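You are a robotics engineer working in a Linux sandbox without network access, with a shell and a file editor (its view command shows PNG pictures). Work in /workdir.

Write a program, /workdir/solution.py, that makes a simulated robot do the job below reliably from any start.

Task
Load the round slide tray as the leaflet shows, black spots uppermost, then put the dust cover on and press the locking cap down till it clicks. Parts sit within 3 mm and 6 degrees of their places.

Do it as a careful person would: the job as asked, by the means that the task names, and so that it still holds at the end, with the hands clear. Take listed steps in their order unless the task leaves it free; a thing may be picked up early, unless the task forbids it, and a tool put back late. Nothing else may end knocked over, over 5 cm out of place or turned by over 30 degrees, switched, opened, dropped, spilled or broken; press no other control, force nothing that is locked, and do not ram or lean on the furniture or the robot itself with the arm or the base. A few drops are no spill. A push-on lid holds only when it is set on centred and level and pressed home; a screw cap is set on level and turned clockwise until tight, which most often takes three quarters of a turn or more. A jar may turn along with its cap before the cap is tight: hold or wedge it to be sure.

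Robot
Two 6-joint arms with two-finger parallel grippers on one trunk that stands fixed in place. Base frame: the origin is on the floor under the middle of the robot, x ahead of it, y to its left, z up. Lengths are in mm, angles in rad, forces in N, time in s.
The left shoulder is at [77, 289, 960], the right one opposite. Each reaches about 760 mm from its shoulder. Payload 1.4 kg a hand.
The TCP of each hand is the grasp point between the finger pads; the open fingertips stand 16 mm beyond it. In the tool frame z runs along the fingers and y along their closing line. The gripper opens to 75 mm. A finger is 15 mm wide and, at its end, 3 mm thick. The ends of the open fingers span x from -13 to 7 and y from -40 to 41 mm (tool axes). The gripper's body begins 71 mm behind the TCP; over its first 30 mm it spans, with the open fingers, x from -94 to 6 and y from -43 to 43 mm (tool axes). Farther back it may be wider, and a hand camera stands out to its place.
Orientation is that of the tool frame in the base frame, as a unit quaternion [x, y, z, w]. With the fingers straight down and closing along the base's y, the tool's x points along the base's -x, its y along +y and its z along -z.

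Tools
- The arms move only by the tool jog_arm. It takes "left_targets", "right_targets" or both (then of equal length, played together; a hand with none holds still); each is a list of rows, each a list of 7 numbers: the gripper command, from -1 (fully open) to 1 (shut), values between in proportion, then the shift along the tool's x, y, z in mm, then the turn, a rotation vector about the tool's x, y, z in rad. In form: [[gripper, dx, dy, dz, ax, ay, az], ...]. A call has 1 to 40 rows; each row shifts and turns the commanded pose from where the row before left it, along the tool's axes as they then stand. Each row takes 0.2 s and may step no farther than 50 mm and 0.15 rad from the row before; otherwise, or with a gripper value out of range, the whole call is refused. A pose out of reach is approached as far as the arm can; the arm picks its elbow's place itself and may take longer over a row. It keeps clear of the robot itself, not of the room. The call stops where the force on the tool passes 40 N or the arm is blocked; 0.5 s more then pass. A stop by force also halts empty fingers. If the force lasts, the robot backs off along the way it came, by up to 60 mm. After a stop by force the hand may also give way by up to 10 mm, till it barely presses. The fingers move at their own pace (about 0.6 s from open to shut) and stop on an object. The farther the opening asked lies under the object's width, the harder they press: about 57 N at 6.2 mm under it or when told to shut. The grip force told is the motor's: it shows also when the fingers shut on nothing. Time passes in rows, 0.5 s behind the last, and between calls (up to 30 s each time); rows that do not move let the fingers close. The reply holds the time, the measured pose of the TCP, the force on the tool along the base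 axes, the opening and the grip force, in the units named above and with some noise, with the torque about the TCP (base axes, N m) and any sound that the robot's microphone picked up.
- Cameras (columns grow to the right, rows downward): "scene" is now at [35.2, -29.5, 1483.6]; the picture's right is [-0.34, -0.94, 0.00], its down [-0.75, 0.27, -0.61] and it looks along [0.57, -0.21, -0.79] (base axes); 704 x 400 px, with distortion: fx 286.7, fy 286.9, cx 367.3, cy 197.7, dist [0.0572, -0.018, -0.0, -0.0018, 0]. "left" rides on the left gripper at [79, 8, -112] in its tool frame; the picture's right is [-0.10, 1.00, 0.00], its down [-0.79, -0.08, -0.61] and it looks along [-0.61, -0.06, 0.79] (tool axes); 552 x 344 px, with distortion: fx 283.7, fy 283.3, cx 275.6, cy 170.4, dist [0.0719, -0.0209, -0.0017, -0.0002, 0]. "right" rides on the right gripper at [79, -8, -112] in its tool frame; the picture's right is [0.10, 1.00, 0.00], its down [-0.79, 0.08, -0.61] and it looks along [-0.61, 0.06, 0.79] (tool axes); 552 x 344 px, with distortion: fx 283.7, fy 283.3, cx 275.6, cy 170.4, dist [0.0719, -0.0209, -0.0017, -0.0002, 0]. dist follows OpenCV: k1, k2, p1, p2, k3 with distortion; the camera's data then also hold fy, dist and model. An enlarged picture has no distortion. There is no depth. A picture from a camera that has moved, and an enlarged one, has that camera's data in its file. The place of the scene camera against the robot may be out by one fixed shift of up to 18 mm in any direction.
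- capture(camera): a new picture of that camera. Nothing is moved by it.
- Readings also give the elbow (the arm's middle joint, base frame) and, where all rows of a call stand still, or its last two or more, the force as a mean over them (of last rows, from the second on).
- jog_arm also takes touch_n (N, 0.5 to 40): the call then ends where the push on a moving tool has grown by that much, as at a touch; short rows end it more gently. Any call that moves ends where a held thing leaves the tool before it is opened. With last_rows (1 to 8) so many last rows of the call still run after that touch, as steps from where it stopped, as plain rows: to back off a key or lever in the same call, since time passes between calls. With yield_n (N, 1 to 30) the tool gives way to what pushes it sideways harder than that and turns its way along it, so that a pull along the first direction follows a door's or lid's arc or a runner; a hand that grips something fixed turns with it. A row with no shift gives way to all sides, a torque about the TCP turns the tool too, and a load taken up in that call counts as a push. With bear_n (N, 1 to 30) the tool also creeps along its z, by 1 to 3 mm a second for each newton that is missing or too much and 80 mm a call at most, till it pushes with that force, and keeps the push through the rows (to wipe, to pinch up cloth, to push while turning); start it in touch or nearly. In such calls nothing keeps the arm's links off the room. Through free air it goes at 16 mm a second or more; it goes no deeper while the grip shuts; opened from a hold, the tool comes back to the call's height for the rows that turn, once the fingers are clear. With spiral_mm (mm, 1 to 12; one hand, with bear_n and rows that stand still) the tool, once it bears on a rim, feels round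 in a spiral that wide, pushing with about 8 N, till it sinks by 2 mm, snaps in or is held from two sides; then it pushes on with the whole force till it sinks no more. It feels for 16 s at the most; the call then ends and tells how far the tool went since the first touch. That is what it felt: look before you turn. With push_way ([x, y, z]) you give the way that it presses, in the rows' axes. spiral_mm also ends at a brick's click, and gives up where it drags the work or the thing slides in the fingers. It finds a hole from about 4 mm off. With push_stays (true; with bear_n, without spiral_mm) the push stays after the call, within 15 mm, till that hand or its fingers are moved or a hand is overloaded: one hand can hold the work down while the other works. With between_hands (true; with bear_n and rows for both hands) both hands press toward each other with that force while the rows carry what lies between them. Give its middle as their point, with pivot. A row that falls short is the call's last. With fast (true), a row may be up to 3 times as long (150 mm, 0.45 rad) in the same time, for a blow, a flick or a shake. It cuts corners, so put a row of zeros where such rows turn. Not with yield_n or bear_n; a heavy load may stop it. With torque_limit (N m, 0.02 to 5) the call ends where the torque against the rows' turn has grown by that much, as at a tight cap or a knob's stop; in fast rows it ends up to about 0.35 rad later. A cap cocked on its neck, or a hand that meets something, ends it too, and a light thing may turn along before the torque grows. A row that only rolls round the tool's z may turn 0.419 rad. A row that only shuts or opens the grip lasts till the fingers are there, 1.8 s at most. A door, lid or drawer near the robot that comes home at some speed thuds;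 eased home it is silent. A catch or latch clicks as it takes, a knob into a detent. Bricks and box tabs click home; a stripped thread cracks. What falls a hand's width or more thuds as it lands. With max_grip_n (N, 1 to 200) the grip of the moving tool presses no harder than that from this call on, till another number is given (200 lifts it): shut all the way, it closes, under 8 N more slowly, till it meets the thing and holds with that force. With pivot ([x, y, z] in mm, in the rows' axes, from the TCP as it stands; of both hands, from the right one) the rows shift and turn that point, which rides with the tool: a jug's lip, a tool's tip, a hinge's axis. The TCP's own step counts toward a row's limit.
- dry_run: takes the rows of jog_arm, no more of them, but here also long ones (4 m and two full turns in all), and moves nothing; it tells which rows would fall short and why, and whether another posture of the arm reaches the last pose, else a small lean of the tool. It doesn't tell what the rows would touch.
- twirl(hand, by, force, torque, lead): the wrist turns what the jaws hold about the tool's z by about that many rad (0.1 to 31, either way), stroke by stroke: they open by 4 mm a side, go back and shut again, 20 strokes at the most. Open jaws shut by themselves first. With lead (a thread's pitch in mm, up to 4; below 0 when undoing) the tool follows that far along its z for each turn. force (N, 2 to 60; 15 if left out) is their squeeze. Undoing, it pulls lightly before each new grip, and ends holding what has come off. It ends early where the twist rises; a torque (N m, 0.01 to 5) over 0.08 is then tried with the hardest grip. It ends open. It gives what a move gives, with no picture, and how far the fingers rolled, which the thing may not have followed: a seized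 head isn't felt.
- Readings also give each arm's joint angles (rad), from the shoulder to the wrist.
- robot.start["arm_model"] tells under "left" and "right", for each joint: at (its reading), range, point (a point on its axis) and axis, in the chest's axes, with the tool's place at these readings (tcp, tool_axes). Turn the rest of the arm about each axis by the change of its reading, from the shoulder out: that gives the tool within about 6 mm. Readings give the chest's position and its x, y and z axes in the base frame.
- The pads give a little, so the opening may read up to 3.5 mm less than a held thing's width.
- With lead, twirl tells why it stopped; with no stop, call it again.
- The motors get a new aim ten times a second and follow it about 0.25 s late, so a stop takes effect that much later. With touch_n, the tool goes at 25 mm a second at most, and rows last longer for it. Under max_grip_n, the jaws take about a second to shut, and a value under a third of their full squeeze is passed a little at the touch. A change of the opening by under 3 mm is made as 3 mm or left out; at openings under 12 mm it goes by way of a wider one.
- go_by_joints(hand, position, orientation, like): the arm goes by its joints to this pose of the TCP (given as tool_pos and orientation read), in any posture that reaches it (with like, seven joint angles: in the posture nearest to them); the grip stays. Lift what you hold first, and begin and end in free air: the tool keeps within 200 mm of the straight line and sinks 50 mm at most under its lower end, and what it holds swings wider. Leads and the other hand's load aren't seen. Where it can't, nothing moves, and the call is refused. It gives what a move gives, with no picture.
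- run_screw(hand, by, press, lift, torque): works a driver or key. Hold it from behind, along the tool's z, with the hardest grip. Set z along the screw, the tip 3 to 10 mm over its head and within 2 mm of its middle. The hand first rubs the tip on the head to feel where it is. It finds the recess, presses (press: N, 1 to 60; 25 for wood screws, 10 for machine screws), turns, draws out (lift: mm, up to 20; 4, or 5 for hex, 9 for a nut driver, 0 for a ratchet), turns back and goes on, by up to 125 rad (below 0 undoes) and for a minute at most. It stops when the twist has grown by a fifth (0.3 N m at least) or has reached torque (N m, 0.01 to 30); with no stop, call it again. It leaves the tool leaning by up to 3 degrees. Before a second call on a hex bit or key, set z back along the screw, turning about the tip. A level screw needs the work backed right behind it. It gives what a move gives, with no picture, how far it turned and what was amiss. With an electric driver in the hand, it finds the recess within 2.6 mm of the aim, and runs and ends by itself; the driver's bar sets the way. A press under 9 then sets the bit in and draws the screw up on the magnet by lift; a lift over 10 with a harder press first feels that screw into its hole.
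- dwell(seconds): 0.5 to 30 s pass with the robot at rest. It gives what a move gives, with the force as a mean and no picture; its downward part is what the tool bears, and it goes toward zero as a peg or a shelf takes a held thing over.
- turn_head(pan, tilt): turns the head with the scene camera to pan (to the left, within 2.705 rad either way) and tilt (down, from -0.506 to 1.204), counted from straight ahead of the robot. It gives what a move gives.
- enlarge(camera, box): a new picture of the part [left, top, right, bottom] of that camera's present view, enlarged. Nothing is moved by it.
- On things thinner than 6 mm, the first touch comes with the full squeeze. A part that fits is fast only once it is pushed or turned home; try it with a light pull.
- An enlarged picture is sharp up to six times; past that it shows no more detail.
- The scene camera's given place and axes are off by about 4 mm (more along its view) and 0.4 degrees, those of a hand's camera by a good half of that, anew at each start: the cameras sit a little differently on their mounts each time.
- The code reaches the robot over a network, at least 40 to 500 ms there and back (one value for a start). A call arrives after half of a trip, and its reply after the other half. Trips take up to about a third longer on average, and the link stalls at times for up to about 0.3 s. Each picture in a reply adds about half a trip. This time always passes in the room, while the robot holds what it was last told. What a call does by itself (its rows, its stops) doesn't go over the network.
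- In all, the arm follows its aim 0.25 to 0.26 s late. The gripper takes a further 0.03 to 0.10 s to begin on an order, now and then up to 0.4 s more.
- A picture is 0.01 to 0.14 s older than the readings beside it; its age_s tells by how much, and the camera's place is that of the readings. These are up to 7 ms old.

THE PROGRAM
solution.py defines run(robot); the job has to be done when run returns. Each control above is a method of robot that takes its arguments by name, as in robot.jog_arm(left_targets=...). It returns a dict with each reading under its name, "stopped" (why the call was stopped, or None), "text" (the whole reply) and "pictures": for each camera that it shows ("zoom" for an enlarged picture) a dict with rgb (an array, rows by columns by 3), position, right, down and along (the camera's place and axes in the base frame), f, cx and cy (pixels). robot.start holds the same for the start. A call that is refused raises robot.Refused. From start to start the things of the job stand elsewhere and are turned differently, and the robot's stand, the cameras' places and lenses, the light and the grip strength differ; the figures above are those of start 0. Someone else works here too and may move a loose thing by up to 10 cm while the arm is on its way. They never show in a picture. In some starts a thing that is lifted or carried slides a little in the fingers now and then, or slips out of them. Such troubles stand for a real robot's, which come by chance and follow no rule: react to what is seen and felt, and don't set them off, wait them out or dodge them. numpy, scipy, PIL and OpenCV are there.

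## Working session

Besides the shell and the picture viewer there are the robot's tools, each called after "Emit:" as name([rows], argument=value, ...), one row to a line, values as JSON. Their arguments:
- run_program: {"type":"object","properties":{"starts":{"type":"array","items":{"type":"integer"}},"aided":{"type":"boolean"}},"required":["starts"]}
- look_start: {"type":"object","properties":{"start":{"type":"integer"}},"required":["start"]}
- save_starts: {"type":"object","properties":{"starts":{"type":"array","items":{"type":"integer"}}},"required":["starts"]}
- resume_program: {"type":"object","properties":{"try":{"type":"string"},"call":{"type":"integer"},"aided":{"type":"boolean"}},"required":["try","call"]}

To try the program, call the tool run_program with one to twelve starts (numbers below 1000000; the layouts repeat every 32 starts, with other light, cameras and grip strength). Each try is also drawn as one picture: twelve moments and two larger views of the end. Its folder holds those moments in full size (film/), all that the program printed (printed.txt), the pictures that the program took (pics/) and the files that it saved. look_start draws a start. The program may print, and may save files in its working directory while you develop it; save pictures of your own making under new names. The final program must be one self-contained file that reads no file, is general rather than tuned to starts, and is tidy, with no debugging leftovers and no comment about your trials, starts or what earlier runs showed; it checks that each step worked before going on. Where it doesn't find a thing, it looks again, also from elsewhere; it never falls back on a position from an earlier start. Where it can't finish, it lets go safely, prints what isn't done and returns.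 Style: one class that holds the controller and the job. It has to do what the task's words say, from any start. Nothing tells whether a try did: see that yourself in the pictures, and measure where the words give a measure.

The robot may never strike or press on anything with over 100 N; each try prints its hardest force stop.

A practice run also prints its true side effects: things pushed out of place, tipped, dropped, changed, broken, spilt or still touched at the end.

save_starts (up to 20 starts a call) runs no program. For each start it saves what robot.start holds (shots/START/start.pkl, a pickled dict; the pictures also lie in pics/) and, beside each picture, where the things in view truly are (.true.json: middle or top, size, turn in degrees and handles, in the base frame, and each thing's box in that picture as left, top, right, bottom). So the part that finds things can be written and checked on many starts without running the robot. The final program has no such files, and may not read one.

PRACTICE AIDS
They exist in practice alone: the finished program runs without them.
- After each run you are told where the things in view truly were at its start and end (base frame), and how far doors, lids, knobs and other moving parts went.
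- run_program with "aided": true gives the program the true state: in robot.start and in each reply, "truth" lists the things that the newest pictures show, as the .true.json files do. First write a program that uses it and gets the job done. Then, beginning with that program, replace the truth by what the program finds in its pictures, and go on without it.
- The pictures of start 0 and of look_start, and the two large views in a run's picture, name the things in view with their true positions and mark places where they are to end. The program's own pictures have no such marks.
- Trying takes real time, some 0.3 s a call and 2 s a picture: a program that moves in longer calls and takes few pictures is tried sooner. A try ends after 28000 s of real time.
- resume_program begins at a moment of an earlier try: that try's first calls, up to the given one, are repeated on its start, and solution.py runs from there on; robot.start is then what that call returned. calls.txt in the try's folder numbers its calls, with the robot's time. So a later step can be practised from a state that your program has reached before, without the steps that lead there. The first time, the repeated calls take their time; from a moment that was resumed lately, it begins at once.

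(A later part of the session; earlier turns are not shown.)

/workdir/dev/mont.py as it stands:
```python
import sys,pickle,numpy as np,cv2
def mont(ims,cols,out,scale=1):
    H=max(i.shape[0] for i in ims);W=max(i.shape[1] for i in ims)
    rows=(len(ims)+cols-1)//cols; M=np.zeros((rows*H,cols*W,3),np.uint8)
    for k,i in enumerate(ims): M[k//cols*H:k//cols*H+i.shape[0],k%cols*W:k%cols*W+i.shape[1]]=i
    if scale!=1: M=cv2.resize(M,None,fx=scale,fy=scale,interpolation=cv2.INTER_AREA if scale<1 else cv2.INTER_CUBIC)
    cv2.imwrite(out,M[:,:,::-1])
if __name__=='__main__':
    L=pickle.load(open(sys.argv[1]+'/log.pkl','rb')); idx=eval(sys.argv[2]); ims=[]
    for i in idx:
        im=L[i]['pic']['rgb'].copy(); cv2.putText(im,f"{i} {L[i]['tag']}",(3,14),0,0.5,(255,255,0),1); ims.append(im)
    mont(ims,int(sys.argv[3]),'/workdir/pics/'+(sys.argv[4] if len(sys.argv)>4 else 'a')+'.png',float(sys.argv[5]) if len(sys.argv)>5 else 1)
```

Emit:
run_program(starts=[16,17,18,19,20,21,22,23])

```text
start 16: the program ran to its end; ended at 909 s after 608 calls; force stops 0; side effects: none; picture: runs/045_start16/film.png
truly, at the start (base frame, mm): round slide tray middle [522.0, -200.0, 784.0], turned -9.0 degrees; blue slide middle [508.0, 93.0, 771.0], turned -91.0 degrees; yellow slide middle [510.0, 201.0, 771.0], turned -91.0 degrees; red slide middle [507.0, 21.0, 771.0], turned -91.0 degrees; white slide middle [512.0, 273.0, 771.0], turned -91.0 degrees; green slide middle [510.0, 165.0, 771.0], turned -91.0 degrees; orange slide middle [507.0, 57.0, 771.0], turned -91.0 degrees; purple slide middle [511.0, 237.0, 771.0], turned -91.0 degrees; pink slide middle [509.0, 129.0, 771.0], turned -91.0 degrees; dust cover middle [507.0, -469.0, 757.0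], turned 138.0 degrees; locking cap middle [452.0, -36.0, 750.0], turned -36.0 degrees; black divider middle [445.0, 630.0, 756.0], turned -90.0 degrees; slide sorter middle [509.0, 147.0, 751.0], turned -91.0 degrees; front cover middle [535.0, 630.0, 756.0], turned -90.0 degrees
truly, at the end (base frame, mm): round slide tray middle [584.0, -222.0, 784.0], turned 139.0 degrees; blue slide middle [620.0, -179.0, 771.0], turned 139.0 degrees; yellow slide middle [637.0, -203.0, 771.0], turned 109.0 degrees; red slide middle [639.0, -232.0, 771.0], turned 78.0 degrees; white slide middle [626.0, -259.0, 771.0], turned 49.0 degrees; green slide middle [602.0, -275.0, 771.0], turned 19.0 degrees; orange slide middle [573.0, -277.0, 771.0], turned -11.0 degrees; purple slide middle [546.0, -264.0, 771.0], turned -41.0 degrees; pink slide middle [530.0, -240.0, 771.0], turned -71.0 degrees; dust cover middle [506.0, -577.0, 757.0], turned 138.0 degrees; locking cap middle [452.0, -36.0, 750.0], turned -36.0 degrees; black divider middle [445.0, 630.0, 756.0], turned -90.0 degrees
Mishap: the tray was moved.
Mishap: the right arm fell short.
Mishap: the pink slide did not go into its place.
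Mishap: the right hand missed the cover.
Mishap: the right hand missed the cover.
Mishap: the right hand missed the cover.
Mishap: the right hand missed the cover.
Mishap: the right hand missed the cover.
Mishap: the right hand missed the cover.
Mishap: the right hand missed the cover.
Mishap: the right hand missed the cover.
Gave up: too many mishaps.
Not done: putting the cover on, locking the cap.

start 17: the program ran to its end; ended at 656 s after 383 calls; force stops 0; side effects: none; picture: runs/045_start17/film.png
truly, at the start (base frame, mm): round slide tray middle [509.0, -75.0, 784.0], turned -175.0 degrees; blue slide middle [457.0, 223.0, 771.0], turned -98.0 degrees; yellow slide middle [472.0, 330.0, 771.0], turned -98.0 degrees; red slide middle [447.0, 152.0, 771.0], turned -98.0 degrees; white slide middle [482.0, 402.0, 771.0], turned -98.0 degrees; green slide middle [467.0, 295.0, 771.0], turned -98.0 degrees; orange slide middle [452.0, 188.0, 771.0], turned -98.0 degrees; purple slide middle [477.0, 366.0, 771.0], turned -98.0 degrees; pink slide middle [462.0, 259.0, 771.0], turned -98.0 degrees; dust cover middle [460.0, -364.0, 757.0], turned -131.0 degrees; locking cap middle [334.0, -23.0, 750.0], turned 84.0 degrees; black divider middle [395.0, 680.0, 756.0], turned -90.0 degrees; front cover middle [485.0, 680.0, 756.0], turned -90.0 degrees; slide sorter middle [464.0, 277.0, 751.0], turned -98.0 degrees; ribbed board middle [485.0, 765.0, 747.0], turned -90.0 degrees; yellow ticket pad middle [398.0, 850.0, 758.0], turned -90.0 degrees
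truly, at the end (base frame, mm): round slide tray middle [504.0, -73.0, 784.0], turned 99.0 degrees; blue slide middle [560.0, -64.0, 771.0], turned 99.0 degrees; yellow slide middle [557.0, -93.0, 771.0], turned 69.0 degrees; red slide middle [540.0, -117.0, 771.0], turned 39.0 degrees; white slide middle [513.0, -129.0, 771.0], turned 9.0 degrees; green slide middle [484.0, -127.0, 771.0], turned -21.0 degrees; orange slide middle [460.0, -109.0, 771.0], turned -51.0 degrees; purple slide middle [447.0, -82.0, 771.0], turned -81.0 degrees; pink slide middle [451.0, -53.0, 771.0], turned -111.0 degrees; dust cover middle [505.0, -72.0, 799.0], turned -95.0 degrees; locking cap middle [504.0, -73.0, 827.0], turned 66.0 degrees; black divider middle [395.0, 680.0, 756.0], turned -90.0 degrees
The tray is loaded, covered and locked.

start 18: the program ran to its end; ended at 789 s after 412 calls; force stops 0; side effects: none; picture: runs/045_start18/film.png
truly, at the start (base frame, mm): round slide tray middle [497.0, -11.0, 784.0], turned 109.0 degrees; blue slide middle [437.0, 214.0, 771.0], turned -79.0 degrees; yellow slide middle [416.0, 320.0, 771.0], turned -79.0 degrees; red slide middle [450.0, 144.0, 771.0], turned -79.0 degrees; white slide middle [402.0, 391.0, 771.0], turned -79.0 degrees; green slide middle [423.0, 285.0, 771.0], turned -79.0 degrees; orange slide middle [443.0, 179.0, 771.0], turned -79.0 degrees; purple slide middle [409.0, 356.0, 771.0], turned -79.0 degrees; pink slide middle [430.0, 250.0, 771.0], turned -79.0 degrees; dust cover middle [512.0, -288.0, 757.0], turned 86.0 degrees; locking cap middle [377.0, -238.0, 750.0], turned -162.0 degrees; slide sorter middle [426.0, 267.0, 751.0], turned -79.0 degrees
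truly, at the end (base frame, mm): round slide tray middle [492.0, -16.0, 784.0], turned 113.0 degrees; blue slide middle [544.0, 6.0, 771.0], turned 112.0 degrees; yellow slide middle [548.0, -23.0, 771.0], turned 83.0 degrees; red slide middle [537.0, -50.0, 771.0], turned 52.0 degrees; white slide middle [514.0, -68.0, 771.0], turned 23.0 degrees; green slide middle [485.0, -72.0, 771.0], turned -7.0 degrees; orange slide middle [458.0, -61.0, 771.0], turned -37.0 degrees; purple slide middle [440.0, -38.0, 771.0], turned -67.0 degrees; pink slide middle [436.0, -9.0, 771.0], turned -97.0 degrees; dust cover middle [493.0, -16.0, 799.0], turned 117.0 degrees; locking cap middle [492.0, -16.0, 827.0], turned -139.0 degrees; slide sorter middle [427.0, 265.0, 751.0], turned -79.0 degrees
Mishap: the right hand missed the cover.
The tray is loaded, covered and locked.

start 19: the program ran to its end; ended at 670 s after 369 calls; force stops 0; side effects: none; picture: runs/045_start19/film.png
truly, at the start (base frame, mm): round slide tray middle [531.0, -141.0, 784.0], turned -95.0 degrees; blue slide middle [470.0, 116.0, 771.0], turned -78.0 degrees; yellow slide middle [448.0, 222.0, 771.0], turned -78.0 degrees; red slide middle [485.0, 46.0, 771.0], turned -78.0 degrees; white slide middle [433.0, 292.0, 771.0], turned -78.0 degrees; green slide middle [455.0, 186.0, 771.0], turned -78.0 degrees; orange slide middle [478.0, 81.0, 771.0], turned -78.0 degrees; purple slide middle [440.0, 257.0, 771.0], turned -78.0 degrees; pink slide middle [463.0, 151.0, 771.0], turned -78.0 degrees; dust cover middle [511.0, -383.0, 757.0], turned -136.0 degrees; locking cap middle [397.0, -149.0, 750.0], turned -46.0 degrees; black divider middle [445.0, 580.0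, 756.0], turned -90.0 degrees; front cover middle [535.0, 580.0, 756.0], turned -90.0 degrees; yellow ticket pad middle [448.0, 750.0, 758.0], turned -90.0 degrees; ribbed board middle [535.0, 665.0, 747.0], turned -90.0 degrees
truly, at the end (base frame, mm): round slide tray middle [529.0, -140.0, 784.0], turned 61.0 degrees; blue slide middle [579.0, -169.0, 771.0], turned 61.0 degrees; yellow slide middle [558.0, -189.0, 771.0], turned 31.0 degrees; red slide middle [530.0, -197.0, 771.0], turned 1.0 degrees; white slide middle [501.0, -190.0, 771.0], turned -29.0 degrees; green slide middle [480.0, -170.0, 771.0], turned -59.0 degrees; orange slide middle [472.0, -141.0, 771.0], turned -89.0 degrees; purple slide middle [479.0, -112.0, 771.0], turned -119.0 degrees; pink slide middle [500.0, -92.0, 771.0], turned -149.0 degrees; dust cover middle [530.0, -140.0, 799.0], turned -106.0 degrees; locking cap middle [529.0, -140.0, 827.0], turned -51.0 degrees; black divider middle [445.0, 580.0, 756.0], turned -90.0 degrees
The tray is loaded, covered and locked.

start 20: the program ran to its end; ended at 559 s after 368 calls; force stops 0; side effects: none; picture: runs/045_start20/film.png
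truly, at the start (base frame, mm): round slide tray middle [509.0, -148.0, 784.0], turned -84.0 degrees; blue slide middle [545.0, 99.0, 771.0], turned -90.0 degrees; yellow slide middle [545.0, 207.0, 771.0], turned -90.0 degrees; red slide middle [545.0, 27.0, 771.0], turned -90.0 degrees; white slide middle [545.0, 279.0, 771.0], turned -90.0 degrees; green slide middle [545.0, 171.0, 771.0], turned -90.0 degrees; orange slide middle [545.0, 63.0, 771.0], turned -90.0 degrees; purple slide middle [545.0, 243.0, 771.0], turned -90.0 degrees; pink slide middle [545.0, 135.0, 771.0], turned -90.0 degrees; dust cover middle [444.0, -449.0, 757.0], turned -59.0 degrees; locking cap middle [320.0, -142.0, 750.0], turned -12.0 degrees; black divider middle [394.0, 580.0, 756.0], turned -90.0 degrees; front cover middle [485.0, 580.0, 756.0], turned -90.0 degrees; ribbed board middle [485.0, 665.0, 747.0], turned -90.0 degrees; yellow ticket pad middle [398.0, 750.0, 758.0], turned -90.0 degrees; slide sorter middle [545.0, 153.0, 751.0], turned -90.0 degrees
truly, at the end (base frame, mm): round slide tray middle [508.0, -151.0, 784.0], turned 58.0 degrees; blue slide middle [556.0, -180.0, 771.0], turned 58.0 degrees; yellow slide middle [535.0, -200.0, 771.0], turned 28.0 degrees; red slide middle [506.0, -207.0, 771.0], turned -2.0 degrees; white slide middle [478.0, -199.0, 771.0], turned -32.0 degrees; green slide middle [458.0, -177.0, 771.0], turned -62.0 degrees; orange slide middle [451.0, -148.0, 771.0], turned -92.0 degrees; purple slide middle [460.0, -120.0, 771.0], turned -123.0 degrees; pink slide middle [482.0, -100.0, 771.0], turned -152.0 degrees; dust cover middle [509.0, -151.0, 799.0], turned -19.0 degrees; locking cap middle [508.0, -151.0, 827.0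], turned -25.0 degrees; black divider middle [394.0, 580.0, 756.0], turned -90.0 degrees; front cover middle [485.0, 580.0, 756.0], turned -90.0 degrees; yellow ticket pad middle [398.0, 750.0, 758.0], turned -90.0 degrees
The tray is loaded, covered and locked.

start 21: the program ran to its end; ended at 573 s after 377 calls; force stops 0; side effects: none; picture: runs/045_start21/film.png
truly, at the start (base frame, mm): round slide tray middle [446.0, -54.0, 784.0], turned 144.0 degrees; blue slide middle [471.0, 186.0, 771.0], turned -86.0 degrees; yellow slide middle [464.0, 293.0, 771.0], turned -86.0 degrees; red slide middle [476.0, 114.0, 771.0], turned -86.0 degrees; white slide middle [459.0, 365.0, 771.0], turned -86.0 degrees; green slide middle [466.0, 258.0, 771.0], turned -86.0 degrees; orange slide middle [474.0, 150.0, 771.0], turned -86.0 degrees; purple slide middle [461.0, 329.0, 771.0], turned -86.0 degrees; pink slide middle [469.0, 222.0, 771.0], turned -86.0 degrees; dust cover middle [509.0, -408.0, 757.0], turned -175.0 degrees; locking cap middle [548.0, -252.0, 750.0], turned -166.0 degrees; black divider middle [395.0, 680.0, 756.0], turned -90.0 degrees; front cover middle [485.0, 680.0, 756.0], turned -90.0 degrees; slide sorter middle [468.0, 240.0, 751.0], turned -86.0 degrees; ribbed board middle [485.0, 765.0, 747.0], turned -90.0 degrees; blue ticket pad middle [572.0, 680.0, 758.0], turned -90.0 degrees
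truly, at the end (base frame, mm): round slide tray middle [441.0, -57.0, 784.0], turned 47.0 degrees; blue slide middle [482.0, -96.0, 771.0], turned 46.0 degrees; yellow slide middle [457.0, -111.0, 771.0], turned 16.0 degrees; red slide middle [428.0, -112.0, 771.0], turned -14.0 degrees; white slide middle [402.0, -98.0, 771.0], turned -44.0 degrees; green slide middle [387.0, -73.0, 771.0], turned -73.0 degrees; orange slide middle [386.0, -44.0, 771.0], turned -103.0 degrees; purple slide middle [400.0, -18.0, 771.0], turned -134.0 degrees; pink slide middle [425.0, -2.0, 771.0], turned -163.0 degrees; dust cover middle [442.0, -57.0, 799.0], turned -128.0 degrees; locking cap middle [441.0, -57.0, 827.0], turned -140.0 degrees; black divider middle [395.0, 680.0, 756.0], turned -90.0 degrees
The tray is loaded, covered and locked.

start 22: the program ran to its end; ended at 645 s after 416 calls; force stops 0; side effects: none; picture: runs/045_start22/film.png
truly, at the start (base frame, mm): round slide tray middle [484.0, -143.0, 784.0], turned -157.0 degrees; blue slide middle [562.0, 110.0, 771.0], turned -81.0 degrees; yellow slide middle [546.0, 217.0, 771.0], turned -81.0 degrees; red slide middle [573.0, 39.0, 771.0], turned -81.0 degrees; white slide middle [535.0, 288.0, 771.0], turned -81.0 degrees; green slide middle [551.0, 181.0, 771.0], turned -81.0 degrees; orange slide middle [567.0, 75.0, 771.0], turned -81.0 degrees; purple slide middle [540.0, 253.0, 771.0], turned -81.0 degrees; pink slide middle [556.0, 146.0, 771.0], turned -81.0 degrees; dust cover middle [491.0, -481.0, 757.0], turned -109.0 degrees; locking cap middle [550.0, -289.0, 750.0], turned 94.0 degrees; slide sorter middle [554.0, 164.0, 751.0], turned -81.0 degrees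; black divider middle [445.0, 580.0, 756.0], turned -90.0 degrees
truly, at the end (base frame, mm): round slide tray middle [479.0, -143.0, 784.0], turned 94.0 degrees; blue slide middle [535.0, -139.0, 771.0], turned 94.0 degrees; yellow slide middle [529.0, -168.0, 771.0], turned 64.0 degrees; red slide middle [510.0, -190.0, 771.0], turned 33.0 degrees; white slide middle [482.0, -200.0, 771.0], turned 4.0 degrees; green slide middle [453.0, -193.0, 771.0], turned -26.0 degrees; orange slide middle [431.0, -174.0, 771.0], turned -56.0 degrees; purple slide middle [421.0, -146.0, 771.0], turned -86.0 degrees; pink slide middle [428.0, -117.0, 771.0], turned -117.0 degrees; dust cover middle [479.0, -143.0, 799.0], turned -65.0 degrees; locking cap middle [479.0, -143.0, 827.0], turned 114.0 degrees; black divider middle [445.0, 580.0, 756.0], turned -90.0 degrees
The tray is loaded, covered and locked.

start 23: the program ran to its end; ended at 605 s after 353 calls; force stops 0; side effects: none; picture: runs/045_start23/film.png
truly, at the start (base frame, mm): round slide tray middle [506.0, -15.0, 784.0], turned -124.0 degrees; blue slide middle [496.0, 265.0, 771.0], turned -78.0 degrees; yellow slide middle [473.0, 371.0, 771.0], turned -78.0 degrees; red slide middle [511.0, 195.0, 771.0], turned -78.0 degrees; white slide middle [458.0, 441.0, 771.0], turned -78.0 degrees; green slide middle [480.0, 336.0, 771.0], turned -78.0 degrees; orange slide middle [503.0, 230.0, 771.0], turned -78.0 degrees; purple slide middle [465.0, 406.0, 771.0], turned -78.0 degrees; pink slide middle [488.0, 301.0, 771.0], turned -78.0 degrees; dust cover middle [521.0, -283.0, 757.0], turned -76.0 degrees; locking cap middle [360.0, -178.0, 750.0], turned 97.0 degrees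; slide sorter middle [484.0, 318.0, 751.0], turned -78.0 degrees
truly, at the end (base frame, mm): round slide tray middle [504.0, -18.0, 784.0], turned 53.0 degrees; blue slide middle [550.0, -52.0, 771.0], turned 53.0 degrees; yellow slide middle [525.0, -70.0, 771.0], turned 23.0 degrees; red slide middle [497.0, -74.0, 771.0], turned -7.0 degrees; white slide middle [469.0, -63.0, 771.0], turned -37.0 degrees; green slide middle [451.0, -40.0, 771.0], turned -67.0 degrees; orange slide middle [448.0, -11.0, 771.0], turned -97.0 degrees; purple slide middle [459.0, 16.0, 771.0], turned -127.0 degrees; pink slide middle [482.0, 34.0, 771.0], turned -157.0 degrees; dust cover middle [504.0, -17.0, 799.0], turned -46.0 degrees; locking cap middle [504.0, -18.0, 827.0], turned 107.0 degrees; slide sorter middle [484.0, 318.0, 751.0], turned -78.0 degrees
The tray is loaded, covered and locked.
```

View /workdir/runs/045_start16/film.png

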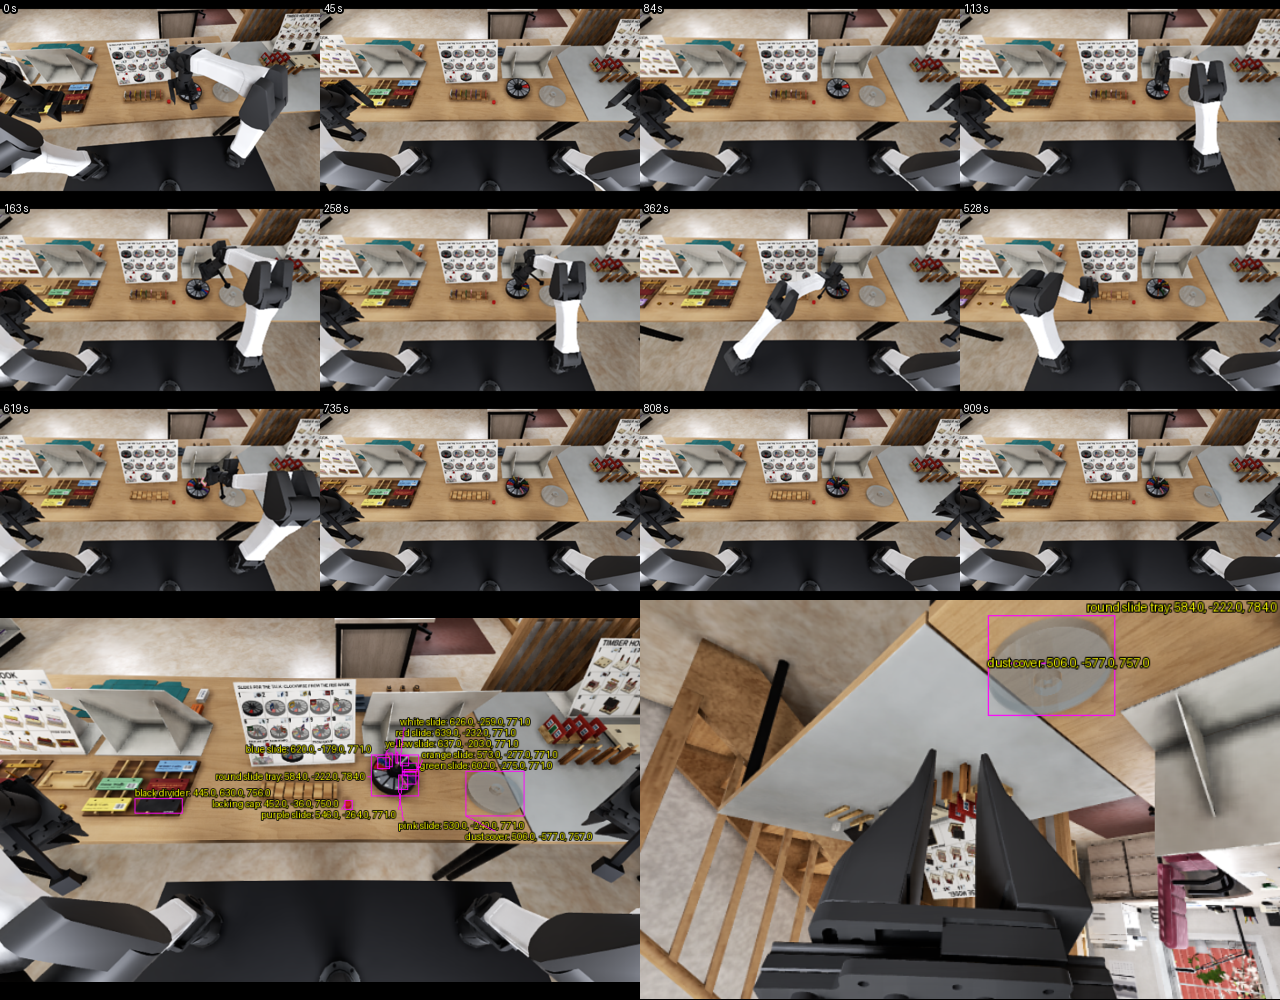

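```bash
cd /workdir/runs/045_start16; ls; ls pics | wc -l; sed -n '395,470p' calls.txt | cut -c1-220; cat /workdir/dev/wrap.py; cat /workdir/dev/sm.sh; tail -20 /workdir/dev/full.py
```

```text
calls.txt
film
film.png
pics
printed.txt
solution.py
284
395 620.3 s jog_arm
396 621.6 s jog_arm
397 622.6 s jog_arm
398 623.7 s jog_arm
399 629.3 s jog_arm
400 629.5 s enlarge
401 630.3 s capture
402 632.3 s jog_arm
403 633.3 s jog_arm
404 634.4 s jog_arm
405 635.4 s jog_arm
406 636.4 s jog_arm
407 638.2 s jog_arm
408 639.9 s jog_arm
409 640.9 s jog_arm
410 641.9 s jog_arm
411 642.9 s jog_arm
412 644.0 s jog_arm
413 644.1 s capture
414 646.4 s jog_arm
415 648.0 s jog_arm
416 648.1 s capture
417 649.7 s jog_arm
418 650.9 s jog_arm
419 652.0 s jog_arm
420 654.6 s jog_arm
421 654.7 s enlarge
422 655.1 s capture
423 656.4 s jog_arm
424 657.4 s jog_arm
425 658.4 s jog_arm
426 660.2 s jog_arm
427 662.1 s jog_arm
428 663.3 s jog_arm
429 664.3 s jog_arm
430 666.1 s jog_arm
431 667.8 s jog_arm
432 669.8 s jog_arm
433 670.8 s jog_arm
434 671.9 s jog_arm
435 673.9 s jog_arm
436 674.0 s enlarge
437 674.5 s capture
438 675.7 s jog_arm
439 676.7 s jog_arm
440 677.7 s jog_arm
441 678.8 s jog_arm
442 680.6 s jog_arm
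443 682.4 s jog_arm
444 683.6 s jog_arm
445 684.6 s jog_arm
446 686.6 s jog_arm
447 688.4 s jog_arm
448 689.4 s jog_arm
449 690.4 s jog_arm
450 690.6 s enlarge
451 691.0 s capture
452 692.2 s jog_arm
453 693.2 s jog_arm
454 695.0 s jog_arm
455 696.7 s jog_arm
456 697.7 s jog_arm
457 698.7 s jog_arm
458 699.7 s jog_arm
459 700.8 s jog_arm
460 700.9 s capture
461 702.0 s jog_arm
462 704.0 s jog_arm
463 704.1 s enlarge
464 704.6 s enlarge
465 710.6 s jog_arm
466 711.9 s jog_arm
467 715.9 s jog_arm
468 716.0 s capture
469 717.7 s jog_arm
470 717.9 s capture
import sys,pickle,time,copy,traceback; sys.path.insert(0,'/workdir/dev')
from sol import *
np.set_printoptions(precision=1,suppress=True,linewidth=190)
NAMES={'tray':'round slide tray','cover':'dust cover','cap':'locking cap','rack':'slide sorter',**{c:c+' slide' for c in ORDER}}
class Spy:
    def __init__(s,robot): s.r=robot; s.start=robot.start; s.Refused=robot.Refused; s.n=0; s.truth={}
    def __getattr__(s,name):
        f=getattr(s.r,name)
        def g(**k):
            out=f(**k); s.n+=1
            for t in out.get('truth') or []: s.truth[t['name']]=t
            for line in out['text'].split('\n'):
                if not line.startswith(('clock','left_','right_','chest','head pan','left joints','right joints')) and name not in('capture','enlarge') and line.strip(): print('   TEXT',s.n,line[:400])
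            return out
        return g
class Dev(SlideTrayJob):
    verbose=True
    def __init__(s,robot,snap=None):
        s.log=[]
        if snap: s.robot=Spy(robot); s.now=robot.start; s.restore(snap)
        else: super().__init__(Spy(robot))
    def picture(s,camera,box=None):
        v=super().picture(camera,box); v.n=len(s.log); w=copy.copy(v); w.smooth=None; w.layers={}; s.log.append(dict(view=w,tag=' '+camera[0],now={k:x for k,x in s.now.items() if k not in('text','pictures')},marks=[],
            places={t:s.place(t) for t in HANDS+tuple(s.carrier)},pose0=v.pose.copy(),loaded=list(s.loaded),racked=dict(s.racked),truth=copy.deepcopy(s.robot.truth),snap=s.snap())); return v
    def snap(s): return copy.deepcopy({k:v for k,v in s.__dict__.items() if k not in('log','robot','now','lens','jog')})
    def tag(s,t,**k): s.log[-1]['tag']+=t; s.log[-1].update(k)
    def trace(s,kind,*a):
        if kind=='fit':
            view,thing,fit,model=a; i=view.n; e=s.log[i]; e['view'].pose=view.pose
            e['tag']+=' '+thing; e['marks'].append(project(view,apply(fit.pose,model(apply(inverse(fit.pose),view.pose[:3,3]))[:,:3])))
            d=step_of(inverse(s.place(thing))@fit.pose)
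            print(f"#{i} {view.camera} {thing} n={fit.agree} share={fit.share:.2f}",d[:3],d[3:]/DEG)
        elif kind=='settle':
            if s.verbose: print('    settle',a[0],a[1],a[2]/DEG)
        elif kind=='lag':
            if a[0]>18: print('    LAG',round(a[0]))
        elif kind=='surprise':
            if a[1]>20: print('    surprise',a[0],round(a[1]))
        elif kind=='MISHAP':
            print(f"[{s.robot.n}] t={s.now['clock']} MISHAP",*a); s.mark('mishap')
            for c in ('left','right','scene'): s.picture(c)
        elif kind=='stopped':
            print(f'[{s.robot.n}] STOPPED',s.now['stopped'])
        else: print(f"[{s.robot.n}] t={s.now['clock']}",kind,*[np.round(x,2) if isinstance(x,(float,np.ndarray)) else x for x in a])
    def save(s):
        pickle.dump(s.log,open('log.pkl','wb'))
    def mark(s,name):
        pickle.dump(s.snap()|dict(lens=s.lens),open(f'snap_{s.robot.n}_{name}.pkl','wb')); s.trace('MARK',name)
    def restore(s,path):
        now=s.now; s.__dict__.update(pickle.load(open(path,'rb'))); s.take(now); s.robot.n=int(path.split('snap_')[1].split('_')[0])
    def load(s,slot):
        s.mark(f'slot{slot}'); return super().load(slot)
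    def fit_cover(s):
        s.mark('cover'); return super().fit_cover()
    def lock_cap(s):
        s.mark('cap'); return super().lock_cap()
    def cal(s):
        for h in HANDS:
            x=s.state[s.part[h]]; print(h,'off',x[OFFSETS]/DEG,'gain%',x[GAINS]*100,'foot',x[FOOT],'mount',x[MOUNT][:3],x[MOUNT][3:]/DEG)
        print('scene',s.state[s.part['scene']][:3],'table',s.state[s.part['table']])
def dev(robot,go,snap=None):
    out=sys.stdout; sys.stdout=open('trace.txt','w',buffering=1); j=Dev(robot,snap); t0=time.process_time()
    try:
        go(j)
    except Exception: traceback.print_exc(file=sys.stdout); print(traceback.format_exc()[-300:],file=out)
    finally:
        if j.now['clock']<1e9 and 'released cap' not in open('trace.txt').read():
            for c in ('left','right','scene'): j.picture(c)
        j.cal(); print('cpu',time.process_time()-t0,'clock',j.now['clock'],'calls',j.robot.n,'pics',len(j.log)); j.save(); sys.stdout=out
# short summary of traces
for d in /workdir/runs/$(printf %03d $1)_start${2:-*}; do echo "== $d"; awk '/STOPPED|TEXT|Error|cpu|steps|MISHAP|released c|LAG|Not done|Gave up|no watcher|drag|pressing/{print} /share=/{split($5,a,"="); if(a[2]<0.55 && $2!="scene")print} /entered/{split($0,a,"["); n=split(a[4],b," "); if(b[n]+0>7)print}' $d/trace.txt | grep -v "^\[[0-9]\]\|^\[1[01]\]\|heard: snap$" | cut -c1-${3:-170}; done
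import sys; sys.path.insert(0,'/workdir/dev')
from wrap import *
def run(robot): dev(robot,lambda j: j.work())
```

```bash
cd /workdir && cp solution.py dev/final_v1.py && cp dev/full.py solution.py; ls runs/045_start16/pics | sed -n '195,240p' | tr '\n' ' '; cat dev/show.py
```

```text
435_right.json 435_right.png 439_right.json 439_right.png 445_zoom.json 445_zoom.png 446_right.json 446_right.png 458_right.json 458_right.png 461_right.json 461_right.png 467_zoom.json 467_zoom.png 468_right.json 468_right.png 482_zoom.json 482_zoom.png 483_right.json 483_right.png 497_zoom.json 497_zoom.png 498_right.json 498_right.png 507_right.json 507_right.png 510_zoom.json 510_zoom.png 511_zoom.json 511_zoom.png 515_right.json 515_right.png 517_right.json 517_right.png 530_scene.json 530_scene.png 531_zoom.json 531_zoom.png 534_right.json 534_right.png 536_right.json 536_right.png 548_scene.json 548_scene.png 549_zoom.json 549_zoom.png import sys,pickle,glob,numpy as np,cv2
from mont import mont
def load(n):
    n,_,k=str(n).partition('_'); return pickle.load(open(glob.glob(f'/workdir/runs/{int(n):03d}_start'+(k or '*'))[0]+'/log.pkl','rb'))
def pic(e,i,sc=1,crop=None,marks=True):
    v=e['view']; im=v.rgb; o=np.zeros(2)
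    if crop: im=im[crop[1]:crop[3],crop[0]:crop[2]]; o=np.array(crop[:2])
    im=cv2.resize(im,None,fx=sc,fy=sc,interpolation=cv2.INTER_CUBIC)
    for m,c in zip(e['marks'] if marks else [],[(0,255,0),(0,255,255),(255,0,255),(255,255,0)]*9):
        for u in m: cv2.circle(im,tuple(int(x) for x in np.clip((u-o+.5)*sc-.5,-99,9999)*16),14,c,-1,cv2.LINE_AA,4)
    cv2.putText(im,f"{i}{e['tag']}",(3,im.shape[0]-6),0,0.5,(255,255,0),1); return im
if __name__=='__main__':
    a=sys.argv; L=load(a[1]); sc=float(a[4]) if len(a)>4 else 1; crop=eval(a[5]) if len(a)>5 else None
    mont([pic(L[i],i%len(L),sc,crop,len(a)<7) for i in eval(a[2])],int(a[3]),'/workdir/pics/a.png')
```

Emit:
run_program(starts=[16,18])

```text
start 16: the program ran to its end; ended at 648 s after 413 calls; force stops 0; side effects: none; picture: runs/046_start16/film.png
truly, at the start (base frame, mm): round slide tray middle [522.0, -200.0, 784.0], turned -9.0 degrees; blue slide middle [508.0, 93.0, 771.0], turned -91.0 degrees; yellow slide middle [510.0, 201.0, 771.0], turned -91.0 degrees; red slide middle [507.0, 21.0, 771.0], turned -91.0 degrees; white slide middle [512.0, 273.0, 771.0], turned -91.0 degrees; green slide middle [510.0, 165.0, 771.0], turned -91.0 degrees; orange slide middle [507.0, 57.0, 771.0], turned -91.0 degrees; purple slide middle [511.0, 237.0, 771.0], turned -91.0 degrees; pink slide middle [509.0, 129.0, 771.0], turned -91.0 degrees; dust cover middle [507.0, -469.0, 757.0], turned 138.0 degrees; locking cap middle [452.0, -36.0, 750.0], turned -36.0 degrees; black divider middle [445.0, 630.0, 756.0], turned -90.0 degrees; slide sorter middle [509.0, 147.0, 751.0], turned -91.0 degrees; front cover middle [535.0, 630.0, 756.0], turned -90.0 degrees
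truly, at the end (base frame, mm): round slide tray middle [515.0, -197.0, 784.0], turned 61.0 degrees; blue slide middle [565.0, -223.0, 771.0], turned 61.0 degrees; yellow slide middle [545.0, -245.0, 771.0], turned 31.0 degrees; red slide middle [516.0, -254.0, 771.0], turned 1.0 degrees; white slide middle [488.0, -246.0, 771.0], turned -29.0 degrees; green slide middle [467.0, -226.0, 771.0], turned -58.0 degrees; orange slide middle [458.0, -198.0, 771.0], turned -89.0 degrees; purple slide middle [464.0, -169.0, 771.0], turned -119.0 degrees; pink slide middle [485.0, -148.0, 771.0], turned -149.0 degrees; dust cover middle [516.0, -197.0, 799.0], turned 172.0 degrees; locking cap middle [515.0, -197.0, 827.0], turned -56.0 degrees; black divider middle [445.0, 630.0, 756.0], turned -90.0 degrees

start 18: the program ran to its end; ended at 797 s after 418 calls; force stops 0; side effects: none; picture: runs/046_start18/film.png
truly, at the start (base frame, mm): round slide tray middle [497.0, -11.0, 784.0], turned 109.0 degrees; blue slide middle [437.0, 214.0, 771.0], turned -79.0 degrees; yellow slide middle [416.0, 320.0, 771.0], turned -79.0 degrees; red slide middle [450.0, 144.0, 771.0], turned -79.0 degrees; white slide middle [402.0, 391.0, 771.0], turned -79.0 degrees; green slide middle [423.0, 285.0, 771.0], turned -79.0 degrees; orange slide middle [443.0, 179.0, 771.0], turned -79.0 degrees; purple slide middle [409.0, 356.0, 771.0], turned -79.0 degrees; pink slide middle [430.0, 250.0, 771.0], turned -79.0 degrees; dust cover middle [512.0, -288.0, 757.0], turned 86.0 degrees; locking cap middle [377.0, -238.0, 750.0], turned -162.0 degrees; slide sorter middle [426.0, 267.0, 751.0], turned -79.0 degrees
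truly, at the end (base frame, mm): round slide tray middle [495.0, -13.0, 784.0], turned 113.0 degrees; blue slide middle [547.0, 9.0, 771.0], turned 113.0 degrees; yellow slide middle [552.0, -20.0, 771.0], turned 83.0 degrees; red slide middle [541.0, -47.0, 771.0], turned 53.0 degrees; white slide middle [517.0, -65.0, 771.0], turned 23.0 degrees; green slide middle [488.0, -69.0, 771.0], turned -7.0 degrees; orange slide middle [461.0, -59.0, 771.0], turned -37.0 degrees; purple slide middle [443.0, -35.0, 771.0], turned -67.0 degrees; pink slide middle [438.0, -6.0, 771.0], turned -97.0 degrees; dust cover middle [496.0, -13.0, 799.0], turned 118.0 degrees; locking cap middle [495.0, -13.0, 827.0], turned -137.0 degrees; slide sorter middle [426.0, 268.0, 751.0], turned -79.0 degrees
```

```bash
cd /workdir && sh dev/sm.sh 46; grep -n -A48 "MARK cover" runs/046_start18/trace.txt | cut -c1-170; ls runs/045_start16/pics | grep png | sed -n '92,142p' | tr '\n' ' '
```

```text
== /workdir/runs/046_start16
[119] t=191.1 entered 13 [0. 0.] [ 1.5  0.  11.6]
[380] t=591.6 released cover [ 0.5 -0.3  0.  -0.1  0.   0. ]
[411] t=637.3 released cap [-0.2 -0.  -0.5  0.1 -0.1 -0. ]
cpu 30.513977067000003 clock 648.0 calls 413 pics 106
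== /workdir/runs/046_start18
[75] t=153.0 entered 13 [0. 0.] [ 6.2  2.7 12.7]
   TEXT 106 right hand out of reach, approached as far as the arm can: row 1 (row 1: the arm can't take that pose from this posture; short by 0.0 mm and 0.07 rad)
[106] STOPPED None
   TEXT 210 right hand out of reach, approached as far as the arm can: row 1 (row 1: the arm can't take that pose from this posture; short by 0.0 mm and 0.07 rad)
[210] STOPPED None
   TEXT 325 right hand out of reach, approached as far as the arm can: row 1 (row 1: the arm can't take that pose from this posture; short by 0.0 mm and 0.07 rad)
[325] STOPPED None
#90 right cover n=29 share=0.53 [-0.3  0.  -0.3] [-0.5  0.2 -0. ]
[384] t=724.4 released cover [ 0.  -0.7  0.  -0.   0.1 -0. ]
[407] t=771.8 entered 13 [0. 0.] [ 1.3  0.2 10.3]
[416] t=784.6 released cap [ 0.1 -0.1 -0.8 -0.  -0.1 -0. ]
cpu 27.044099315 clock 796.4 calls 418 pics 104
336:[355] t=672.7 MARK cover
337-[355] t=672.7 plan cover right 20.0
338-#88 right cover n=59 share=0.98 [-2.4 -4.  -0.4] [-0.3  0.  -2.2]
339-#89 right cover n=56 share=1.00 [ 0.  -0.  -0.5] [-0.3  0.  -1.5]
340-    settle 22 [ -9.8 -10.4  -4.6] [ 0.4 -0.   0.3]
341-    settle 8 [-6.  -4.7 -3. ] [-0.2  0.3  0.1]
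342-    settle 0 [-0.9 -0.7  0.9] [-0.4  0.2 -0. ]
343-[365] t=694.6 gripped cover 40.8
344-#90 right tray n=124 share=0.89 [0.1 1.2 0.1] [-0.   0.   0.2]
345-#90 right cover n=29 share=0.53 [-0.3  0.  -0.3] [-0.5  0.2 -0. ]
346-    settle 12 [-5.2 -3.4 11.6] [-0.2 -2.3  0.2]
347-    settle 0 [-7.  -1.9 -0.3] [-0.2  0.9 -0. ]
348-#91 left tray n=121 share=0.84 [ 0.3 -0.5  0.5] [-0.  -0.2 -0.1]
349-#91 left cover n=62 share=0.73 [ 1.1  1.3 -0.1] [-0.1  0.1  0. ]
350-#92 right tray n=132 share=0.84 [ 0.5 -0.4 -0.2] [ 0.   0.1 -0.3]
351-#92 right cover n=34 share=0.63 [-0.2 -0.   0.1] [0.  0.1 0. ]
352-    settle 5 [-6.9 -2.7 -1.3] [-0.2  0.7  0.2]
353-    settle 0 [-1.8  0.4 -0.7] [ 0.1  0.1 -0. ]
354-    settle 0 [-0.9  0.1  0.1] [ 0.1  0.  -0. ]
355-[377] t=717.3 entered 13 [0. 0.] [-0.1  0.2  4.3]
356-    settle 0 [-0.  -0.2 -6.6] [ 0.2  0.5 -0.1]
357-    settle 0 [ 0.2 -0.2 -0.9] [0.1 0.2 0.3]
358-#93 right tray n=97 share=0.82 [-0.3  0.7  0.2] [-0.   0.1 -0.1]
359-[380] t=720.1 down [-0.1 -0.8  0.2]
360-#94 right tray n=137 share=0.85 [ 0.1  0.1 -0.1] [ 0.   0.  -0.1]
361-#94 right cover n=58 share=1.00 [-0.3 -0.9  0.4] [-0.1  0.3  0. ]
362-#95 left tray n=120 share=0.83 [ 0.  -0.2 -0.2] [-0.1 -0.1 -0.1]
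363-#95 left cover n=84 share=0.92 [ 0.3  0.5 -0.2] [ 0.1 -0.3 -0. ]
364-[384] t=724.4 released cover [ 0.  -0.7  0.  -0.   0.1 -0. ]
365-[384] t=724.4 MARK cap
366-[384] t=724.4 plan cap right 25.0
367-#96 right cap n=52 share=1.00 [ 0.9 -0.3 -0.2] [-0.  0. -0.]
368-#97 right cap n=51 share=1.00 [ 0.7  0.6 -0.2] [-0. -0.  0.]
369-    settle 22 [-10.1  -8.6  -2.4] [-0.   0.2  0.3]
370-    settle 8 [-7.2 -2.1 -1.7] [-0.1  0.5  0.4]
371-    settle 0 [-1.2 -0.7 -0.8] [-0.  -0.1 -0.3]
372-[394] t=746.9 gripped cap 24.4
373-#98 right tray n=86 share=0.88 [-1.4  1.1 -0.3] [ 0.1 -0.1  0. ]
374-#98 right cap n=52 share=1.00 [-0.2  0.1 -1.2] [-0.4  0.1 -0. ]
375-    settle 12 [-13.9  -3.1  -1.6] [-0.4  0.1  0.3]
376-    settle 0 [-5.7 -1.6  3.5] [-0.2 -0.3  0.1]
377-#99 left tray n=111 share=0.84 [ 0.3 -0.7  0.1] [ 0.1 -0.1 -0. ]
378-#99 left cap n=27 share=0.96 [ 0.1  0.4 -0.5] [-0.2  0.2  0. ]
379-#100 right tray n=117 share=0.85 [ 0.8 -0.9 -0.2] [-0.1 -0.1 -0.4]
380-#100 right cap n=51 share=0.98 [ 0.2 -0.  -0.3] [-0.4 -0.2  0. ]
381-    settle 5 [-6.4 -2.  -2.1] [ 0.1 -0.1  0.1]
382-    settle 0 [-0.1 -0.6  6.5] [ 0.1 -0.9 -0.1]
383-    settle 0 [-2.2  0.1 -0.5] [ 0.   0.5 -0.1]
384-    settle 0 [ 0.1  0.1 -0.4] [ 0.2 -0.   0.3]
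389_left.png 395_left.png 398_zoom.png 401_zoom.png 405_right.png 427_right.png 435_right.png 439_right.png 445_zoom.png 446_right.png 458_right.png 461_right.png 467_zoom.png 468_right.png 482_zoom.png 483_right.png 497_zoom.png 498_right.png 507_right.png 510_zoom.png 511_zoom.png 515_right.png 517_right.png 530_scene.png 531_zoom.png 534_right.png 536_right.png 548_scene.png 549_zoom.png 552_right.png 554_right.png 566_scene.png 567_zoom.png 570_right.png 572_right.png 584_scene.png 585_zoom.png 588_right.png 590_right.png 602_scene.png 603_zoom.png 606_right.png 608_right.png 620_scene.png 621_zoom.png 624_right.png 626_right.png 638_scene.png 639_zoom.png 642_right.png 644_right.png 
```

```bash
cd /workdir && grep -n -A32 "MARK cover" runs/046_start16/trace.txt | cut -c1-170; cat dev/mont.py; sed -n '470,608p' runs/045_start16/calls.txt | awk '{printf "%s:%s ", $1,$4}'
```

```text
329:[350] t=544.6 MARK cover
330-[350] t=544.6 plan cover right 15.0
331-#90 right cover n=57 share=1.00 [ 0.4 -2.9  0.9] [-0.3 -0.  -2.4]
332-#91 right cover n=56 share=1.00 [-0.1 -0.9  0.8] [-0.3  0.  -0.8]
333-    settle 22 [ 4.1 -1.   0.3] [ 0.2 -0.4  0.1]
334-    settle 8 [-0.6 -0.6 -0.6] [0.2 0.5 0.2]
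335-    settle 0 [ 0.1 -0.5 -0.9] [ 0.  -0.1 -0.2]
336-[360] t=563.5 gripped cover 38.3
337-#92 right tray n=122 share=0.76 [-0.2  1.   0. ] [0.  0.1 0.4]
338-#92 right cover n=31 share=0.57 [ 1.3 -0.2  0.7] [-0.7 -0.4  0. ]
339-    settle 12 [ 2.7 -0.1  2.2] [ 0.  -0.3 -0. ]
340-    settle 0 [ 0.4 -0.1 -0.7] [ 0.  -0.2  0.1]
341-#93 left tray n=110 share=0.81 [-0.4 -0.3 -1.3] [ 0.   0.  -0.2]
342-#93 left cover n=67 share=0.81 [ 0.7  0.4 -0.7] [0.1 0.3 0. ]
343-#94 right tray n=95 share=0.67 [ 0.2 -0.  -0.4] [-0.  -0.  -0.1]
344-#94 right cover n=37 share=0.69 [ 0.  -0.1  0.3] [-0.   0.1  0. ]
345-    settle 5 [ 0.6 -1.1  0.3] [-0.1 -0.3  0. ]
346-    settle 0 [ 0.5 -1.2  0. ] [-0.1 -0.3  0. ]
347-    settle 0 [ 1.1 -0.2  0.7] [-0.1 -0.3  0. ]
348-    settle 0 [0.3 0.7 3.2] [ 0.2  0.  -0.1]
349-[373] t=584.7 entered 13 [0. 0.] [ 0.8 -1.4  1.1]
350-    settle 0 [-0.7  1.1 -1.1] [ 0.2  0.3 -0.1]
351-#95 right tray n=63 share=0.62 [ 1.  -0.4 -0.2] [ 0.  -0.  -0.1]
352-[375] t=586.0 down [ 0.2 -0.3  0.4]
353-#96 right tray n=113 share=0.73 [ 0.5 -0.5  0.2] [ 0.1 -0.1 -0.2]
354-#96 right cover n=52 share=0.93 [ 0.1 -0.5  0.5] [-0.2 -0.1  0. ]
355-#97 left tray n=119 share=0.77 [ 1.1 -0.2 -0. ] [-0.1 -0.3 -0.2]
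356-#97 left cover n=88 share=0.94 [ 0.7  0.7 -0.3] [0.2 0.2 0. ]
357-[380] t=591.6 released cover [ 0.5 -0.3  0.  -0.1  0.   0. ]
358-[380] t=591.6 MARK cap
359-[380] t=591.6 plan cap right 15.0
360-#98 right cap n=47 share=0.92 [-0.2  0.7  0.1] [ 0.  0. -0.]
361-#99 right cap n=51 share=1.00 [-0.9  0.9 -0.1] [0. 0. 0.]
import sys,pickle,numpy as np,cv2
def mont(ims,cols,out,scale=1):
    H=max(i.shape[0] for i in ims);W=max(i.shape[1] for i in ims)
    rows=(len(ims)+cols-1)//cols; M=np.zeros((rows*H,cols*W,3),np.uint8)
    for k,i in enumerate(ims): M[k//cols*H:k//cols*H+i.shape[0],k%cols*W:k%cols*W+i.shape[1]]=i
    if scale!=1: M=cv2.resize(M,None,fx=scale,fy=scale,interpolation=cv2.INTER_AREA if scale<1 else cv2.INTER_CUBIC)
    cv2.imwrite(out,M[:,:,::-1])
if __name__=='__main__':
    L=pickle.load(open(sys.argv[1]+'/log.pkl','rb')); idx=eval(sys.argv[2]); ims=[]
    for i in idx:
        im=L[i]['pic']['rgb'].copy(); cv2.putText(im,f"{i} {L[i]['tag']}",(3,14),0,0.5,(255,255,0),1); ims.append(im)
    mont(ims,int(sys.argv[3]),'/workdir/pics/'+(sys.argv[4] if len(sys.argv)>4 else 'a')+'.png',float(sys.argv[5]) if len(sys.argv)>5 else 1)
470:capture 471:jog_arm 472:jog_arm 473:jog_arm 474:jog_arm 475:jog_arm 476:jog_arm 477:jog_arm 478:jog_arm 479:jog_arm 480:jog_arm 481:turn_head 482:capture 483:enlarge 484:jog_arm 485:jog_arm 486:capture 487:jog_arm 488:capture 489:jog_arm 490:jog_arm 491:jog_arm 492:jog_arm 493:jog_arm 494:jog_arm 495:jog_arm 496:jog_arm 497:jog_arm 498:jog_arm 499:turn_head 500:capture 501:enlarge 502:jog_arm 503:jog_arm 504:capture 505:jog_arm 506:capture 507:jog_arm 508:jog_arm 509:jog_arm 510:jog_arm 511:jog_arm 512:jog_arm 513:jog_arm 514:jog_arm 515:jog_arm 516:jog_arm 517:turn_head 518:capture 519:enlarge 520:jog_arm 521:jog_arm 522:capture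 523:jog_arm 524:capture 525:jog_arm 526:jog_arm 527:jog_arm 528:jog_arm 529:jog_arm 530:jog_arm 531:jog_arm 532:jog_arm 533:jog_arm 534:jog_arm 535:turn_head 536:capture 537:enlarge 538:jog_arm 539:jog_arm 540:capture 541:jog_arm 542:capture 543:jog_arm 544:jog_arm 545:jog_arm 546:jog_arm 547:jog_arm 548:jog_arm 549:jog_arm 550:jog_arm 551:jog_arm 552:jog_arm 553:turn_head 554:capture 555:enlarge 556:jog_arm 557:jog_arm 558:capture 559:jog_arm 560:capture 561:jog_arm 562:jog_arm 563:jog_arm 564:jog_arm 565:jog_arm 566:jog_arm 567:jog_arm 568:jog_arm 569:jog_arm 570:jog_arm 571:turn_head 572:capture 573:enlarge 574:jog_arm 575:jog_arm 576:capture 577:jog_arm 578:capture 579:jog_arm 580:jog_arm 581:jog_arm 582:jog_arm 583:jog_arm 584:jog_arm 585:jog_arm 586:jog_arm 587:jog_arm 588:jog_arm 589:turn_head 590:capture 591:enlarge 592:jog_arm 593:jog_arm 594:capture 595:jog_arm 596:capture 597:jog_arm 598:jog_arm 599:jog_arm 600:jog_arm 601:jog_arm 602:jog_arm 603:jog_arm 604:jog_arm 605:jog_arm 606:jog_arm 607:jog_arm 608:jog_arm 
```

```bash
cd /workdir && cat > dev/mp.py <<'EOF'
import sys,cv2,glob
from mont import mont
d=sys.argv[1]; ims=[]
for n in sys.argv[3:]:
    f=glob.glob(f'/workdir/runs/{d}/pics/{n}_*.png')[0]; im=cv2.imread(f)[:,:,::-1].copy(); im=cv2.resize(im,(552,int(552*im.shape[0]/im.shape[1]))); cv2.putText(im,f.split('/')[-1],(3,14),0,0.5,(255,255,0),1); ims.append(im)
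mont(ims,int(sys.argv[2]),'/workdir/pics/a.png')
EOF
cd dev; python3 mp.py 045_start16 3 405 427 435 445 446 458 461 507 510 515 517 536; cat ../runs/045_start16/pics/517_right.json
```

```text
{"position": [389.7, -406.7, 903.9], "right": [0.3131, 0.9497, -0.0006], "down": [0.4778, -0.157, 0.8643], "along": [0.8208, -0.2709, -0.5029], "f": 283.7, "cx": 275.6, "cy": 170.4, "fy": 283.3, "dist": [0.0719, -0.0209, -0.0017, -0.0002, 0], "model": "radial", "age_s": 0.028}
```

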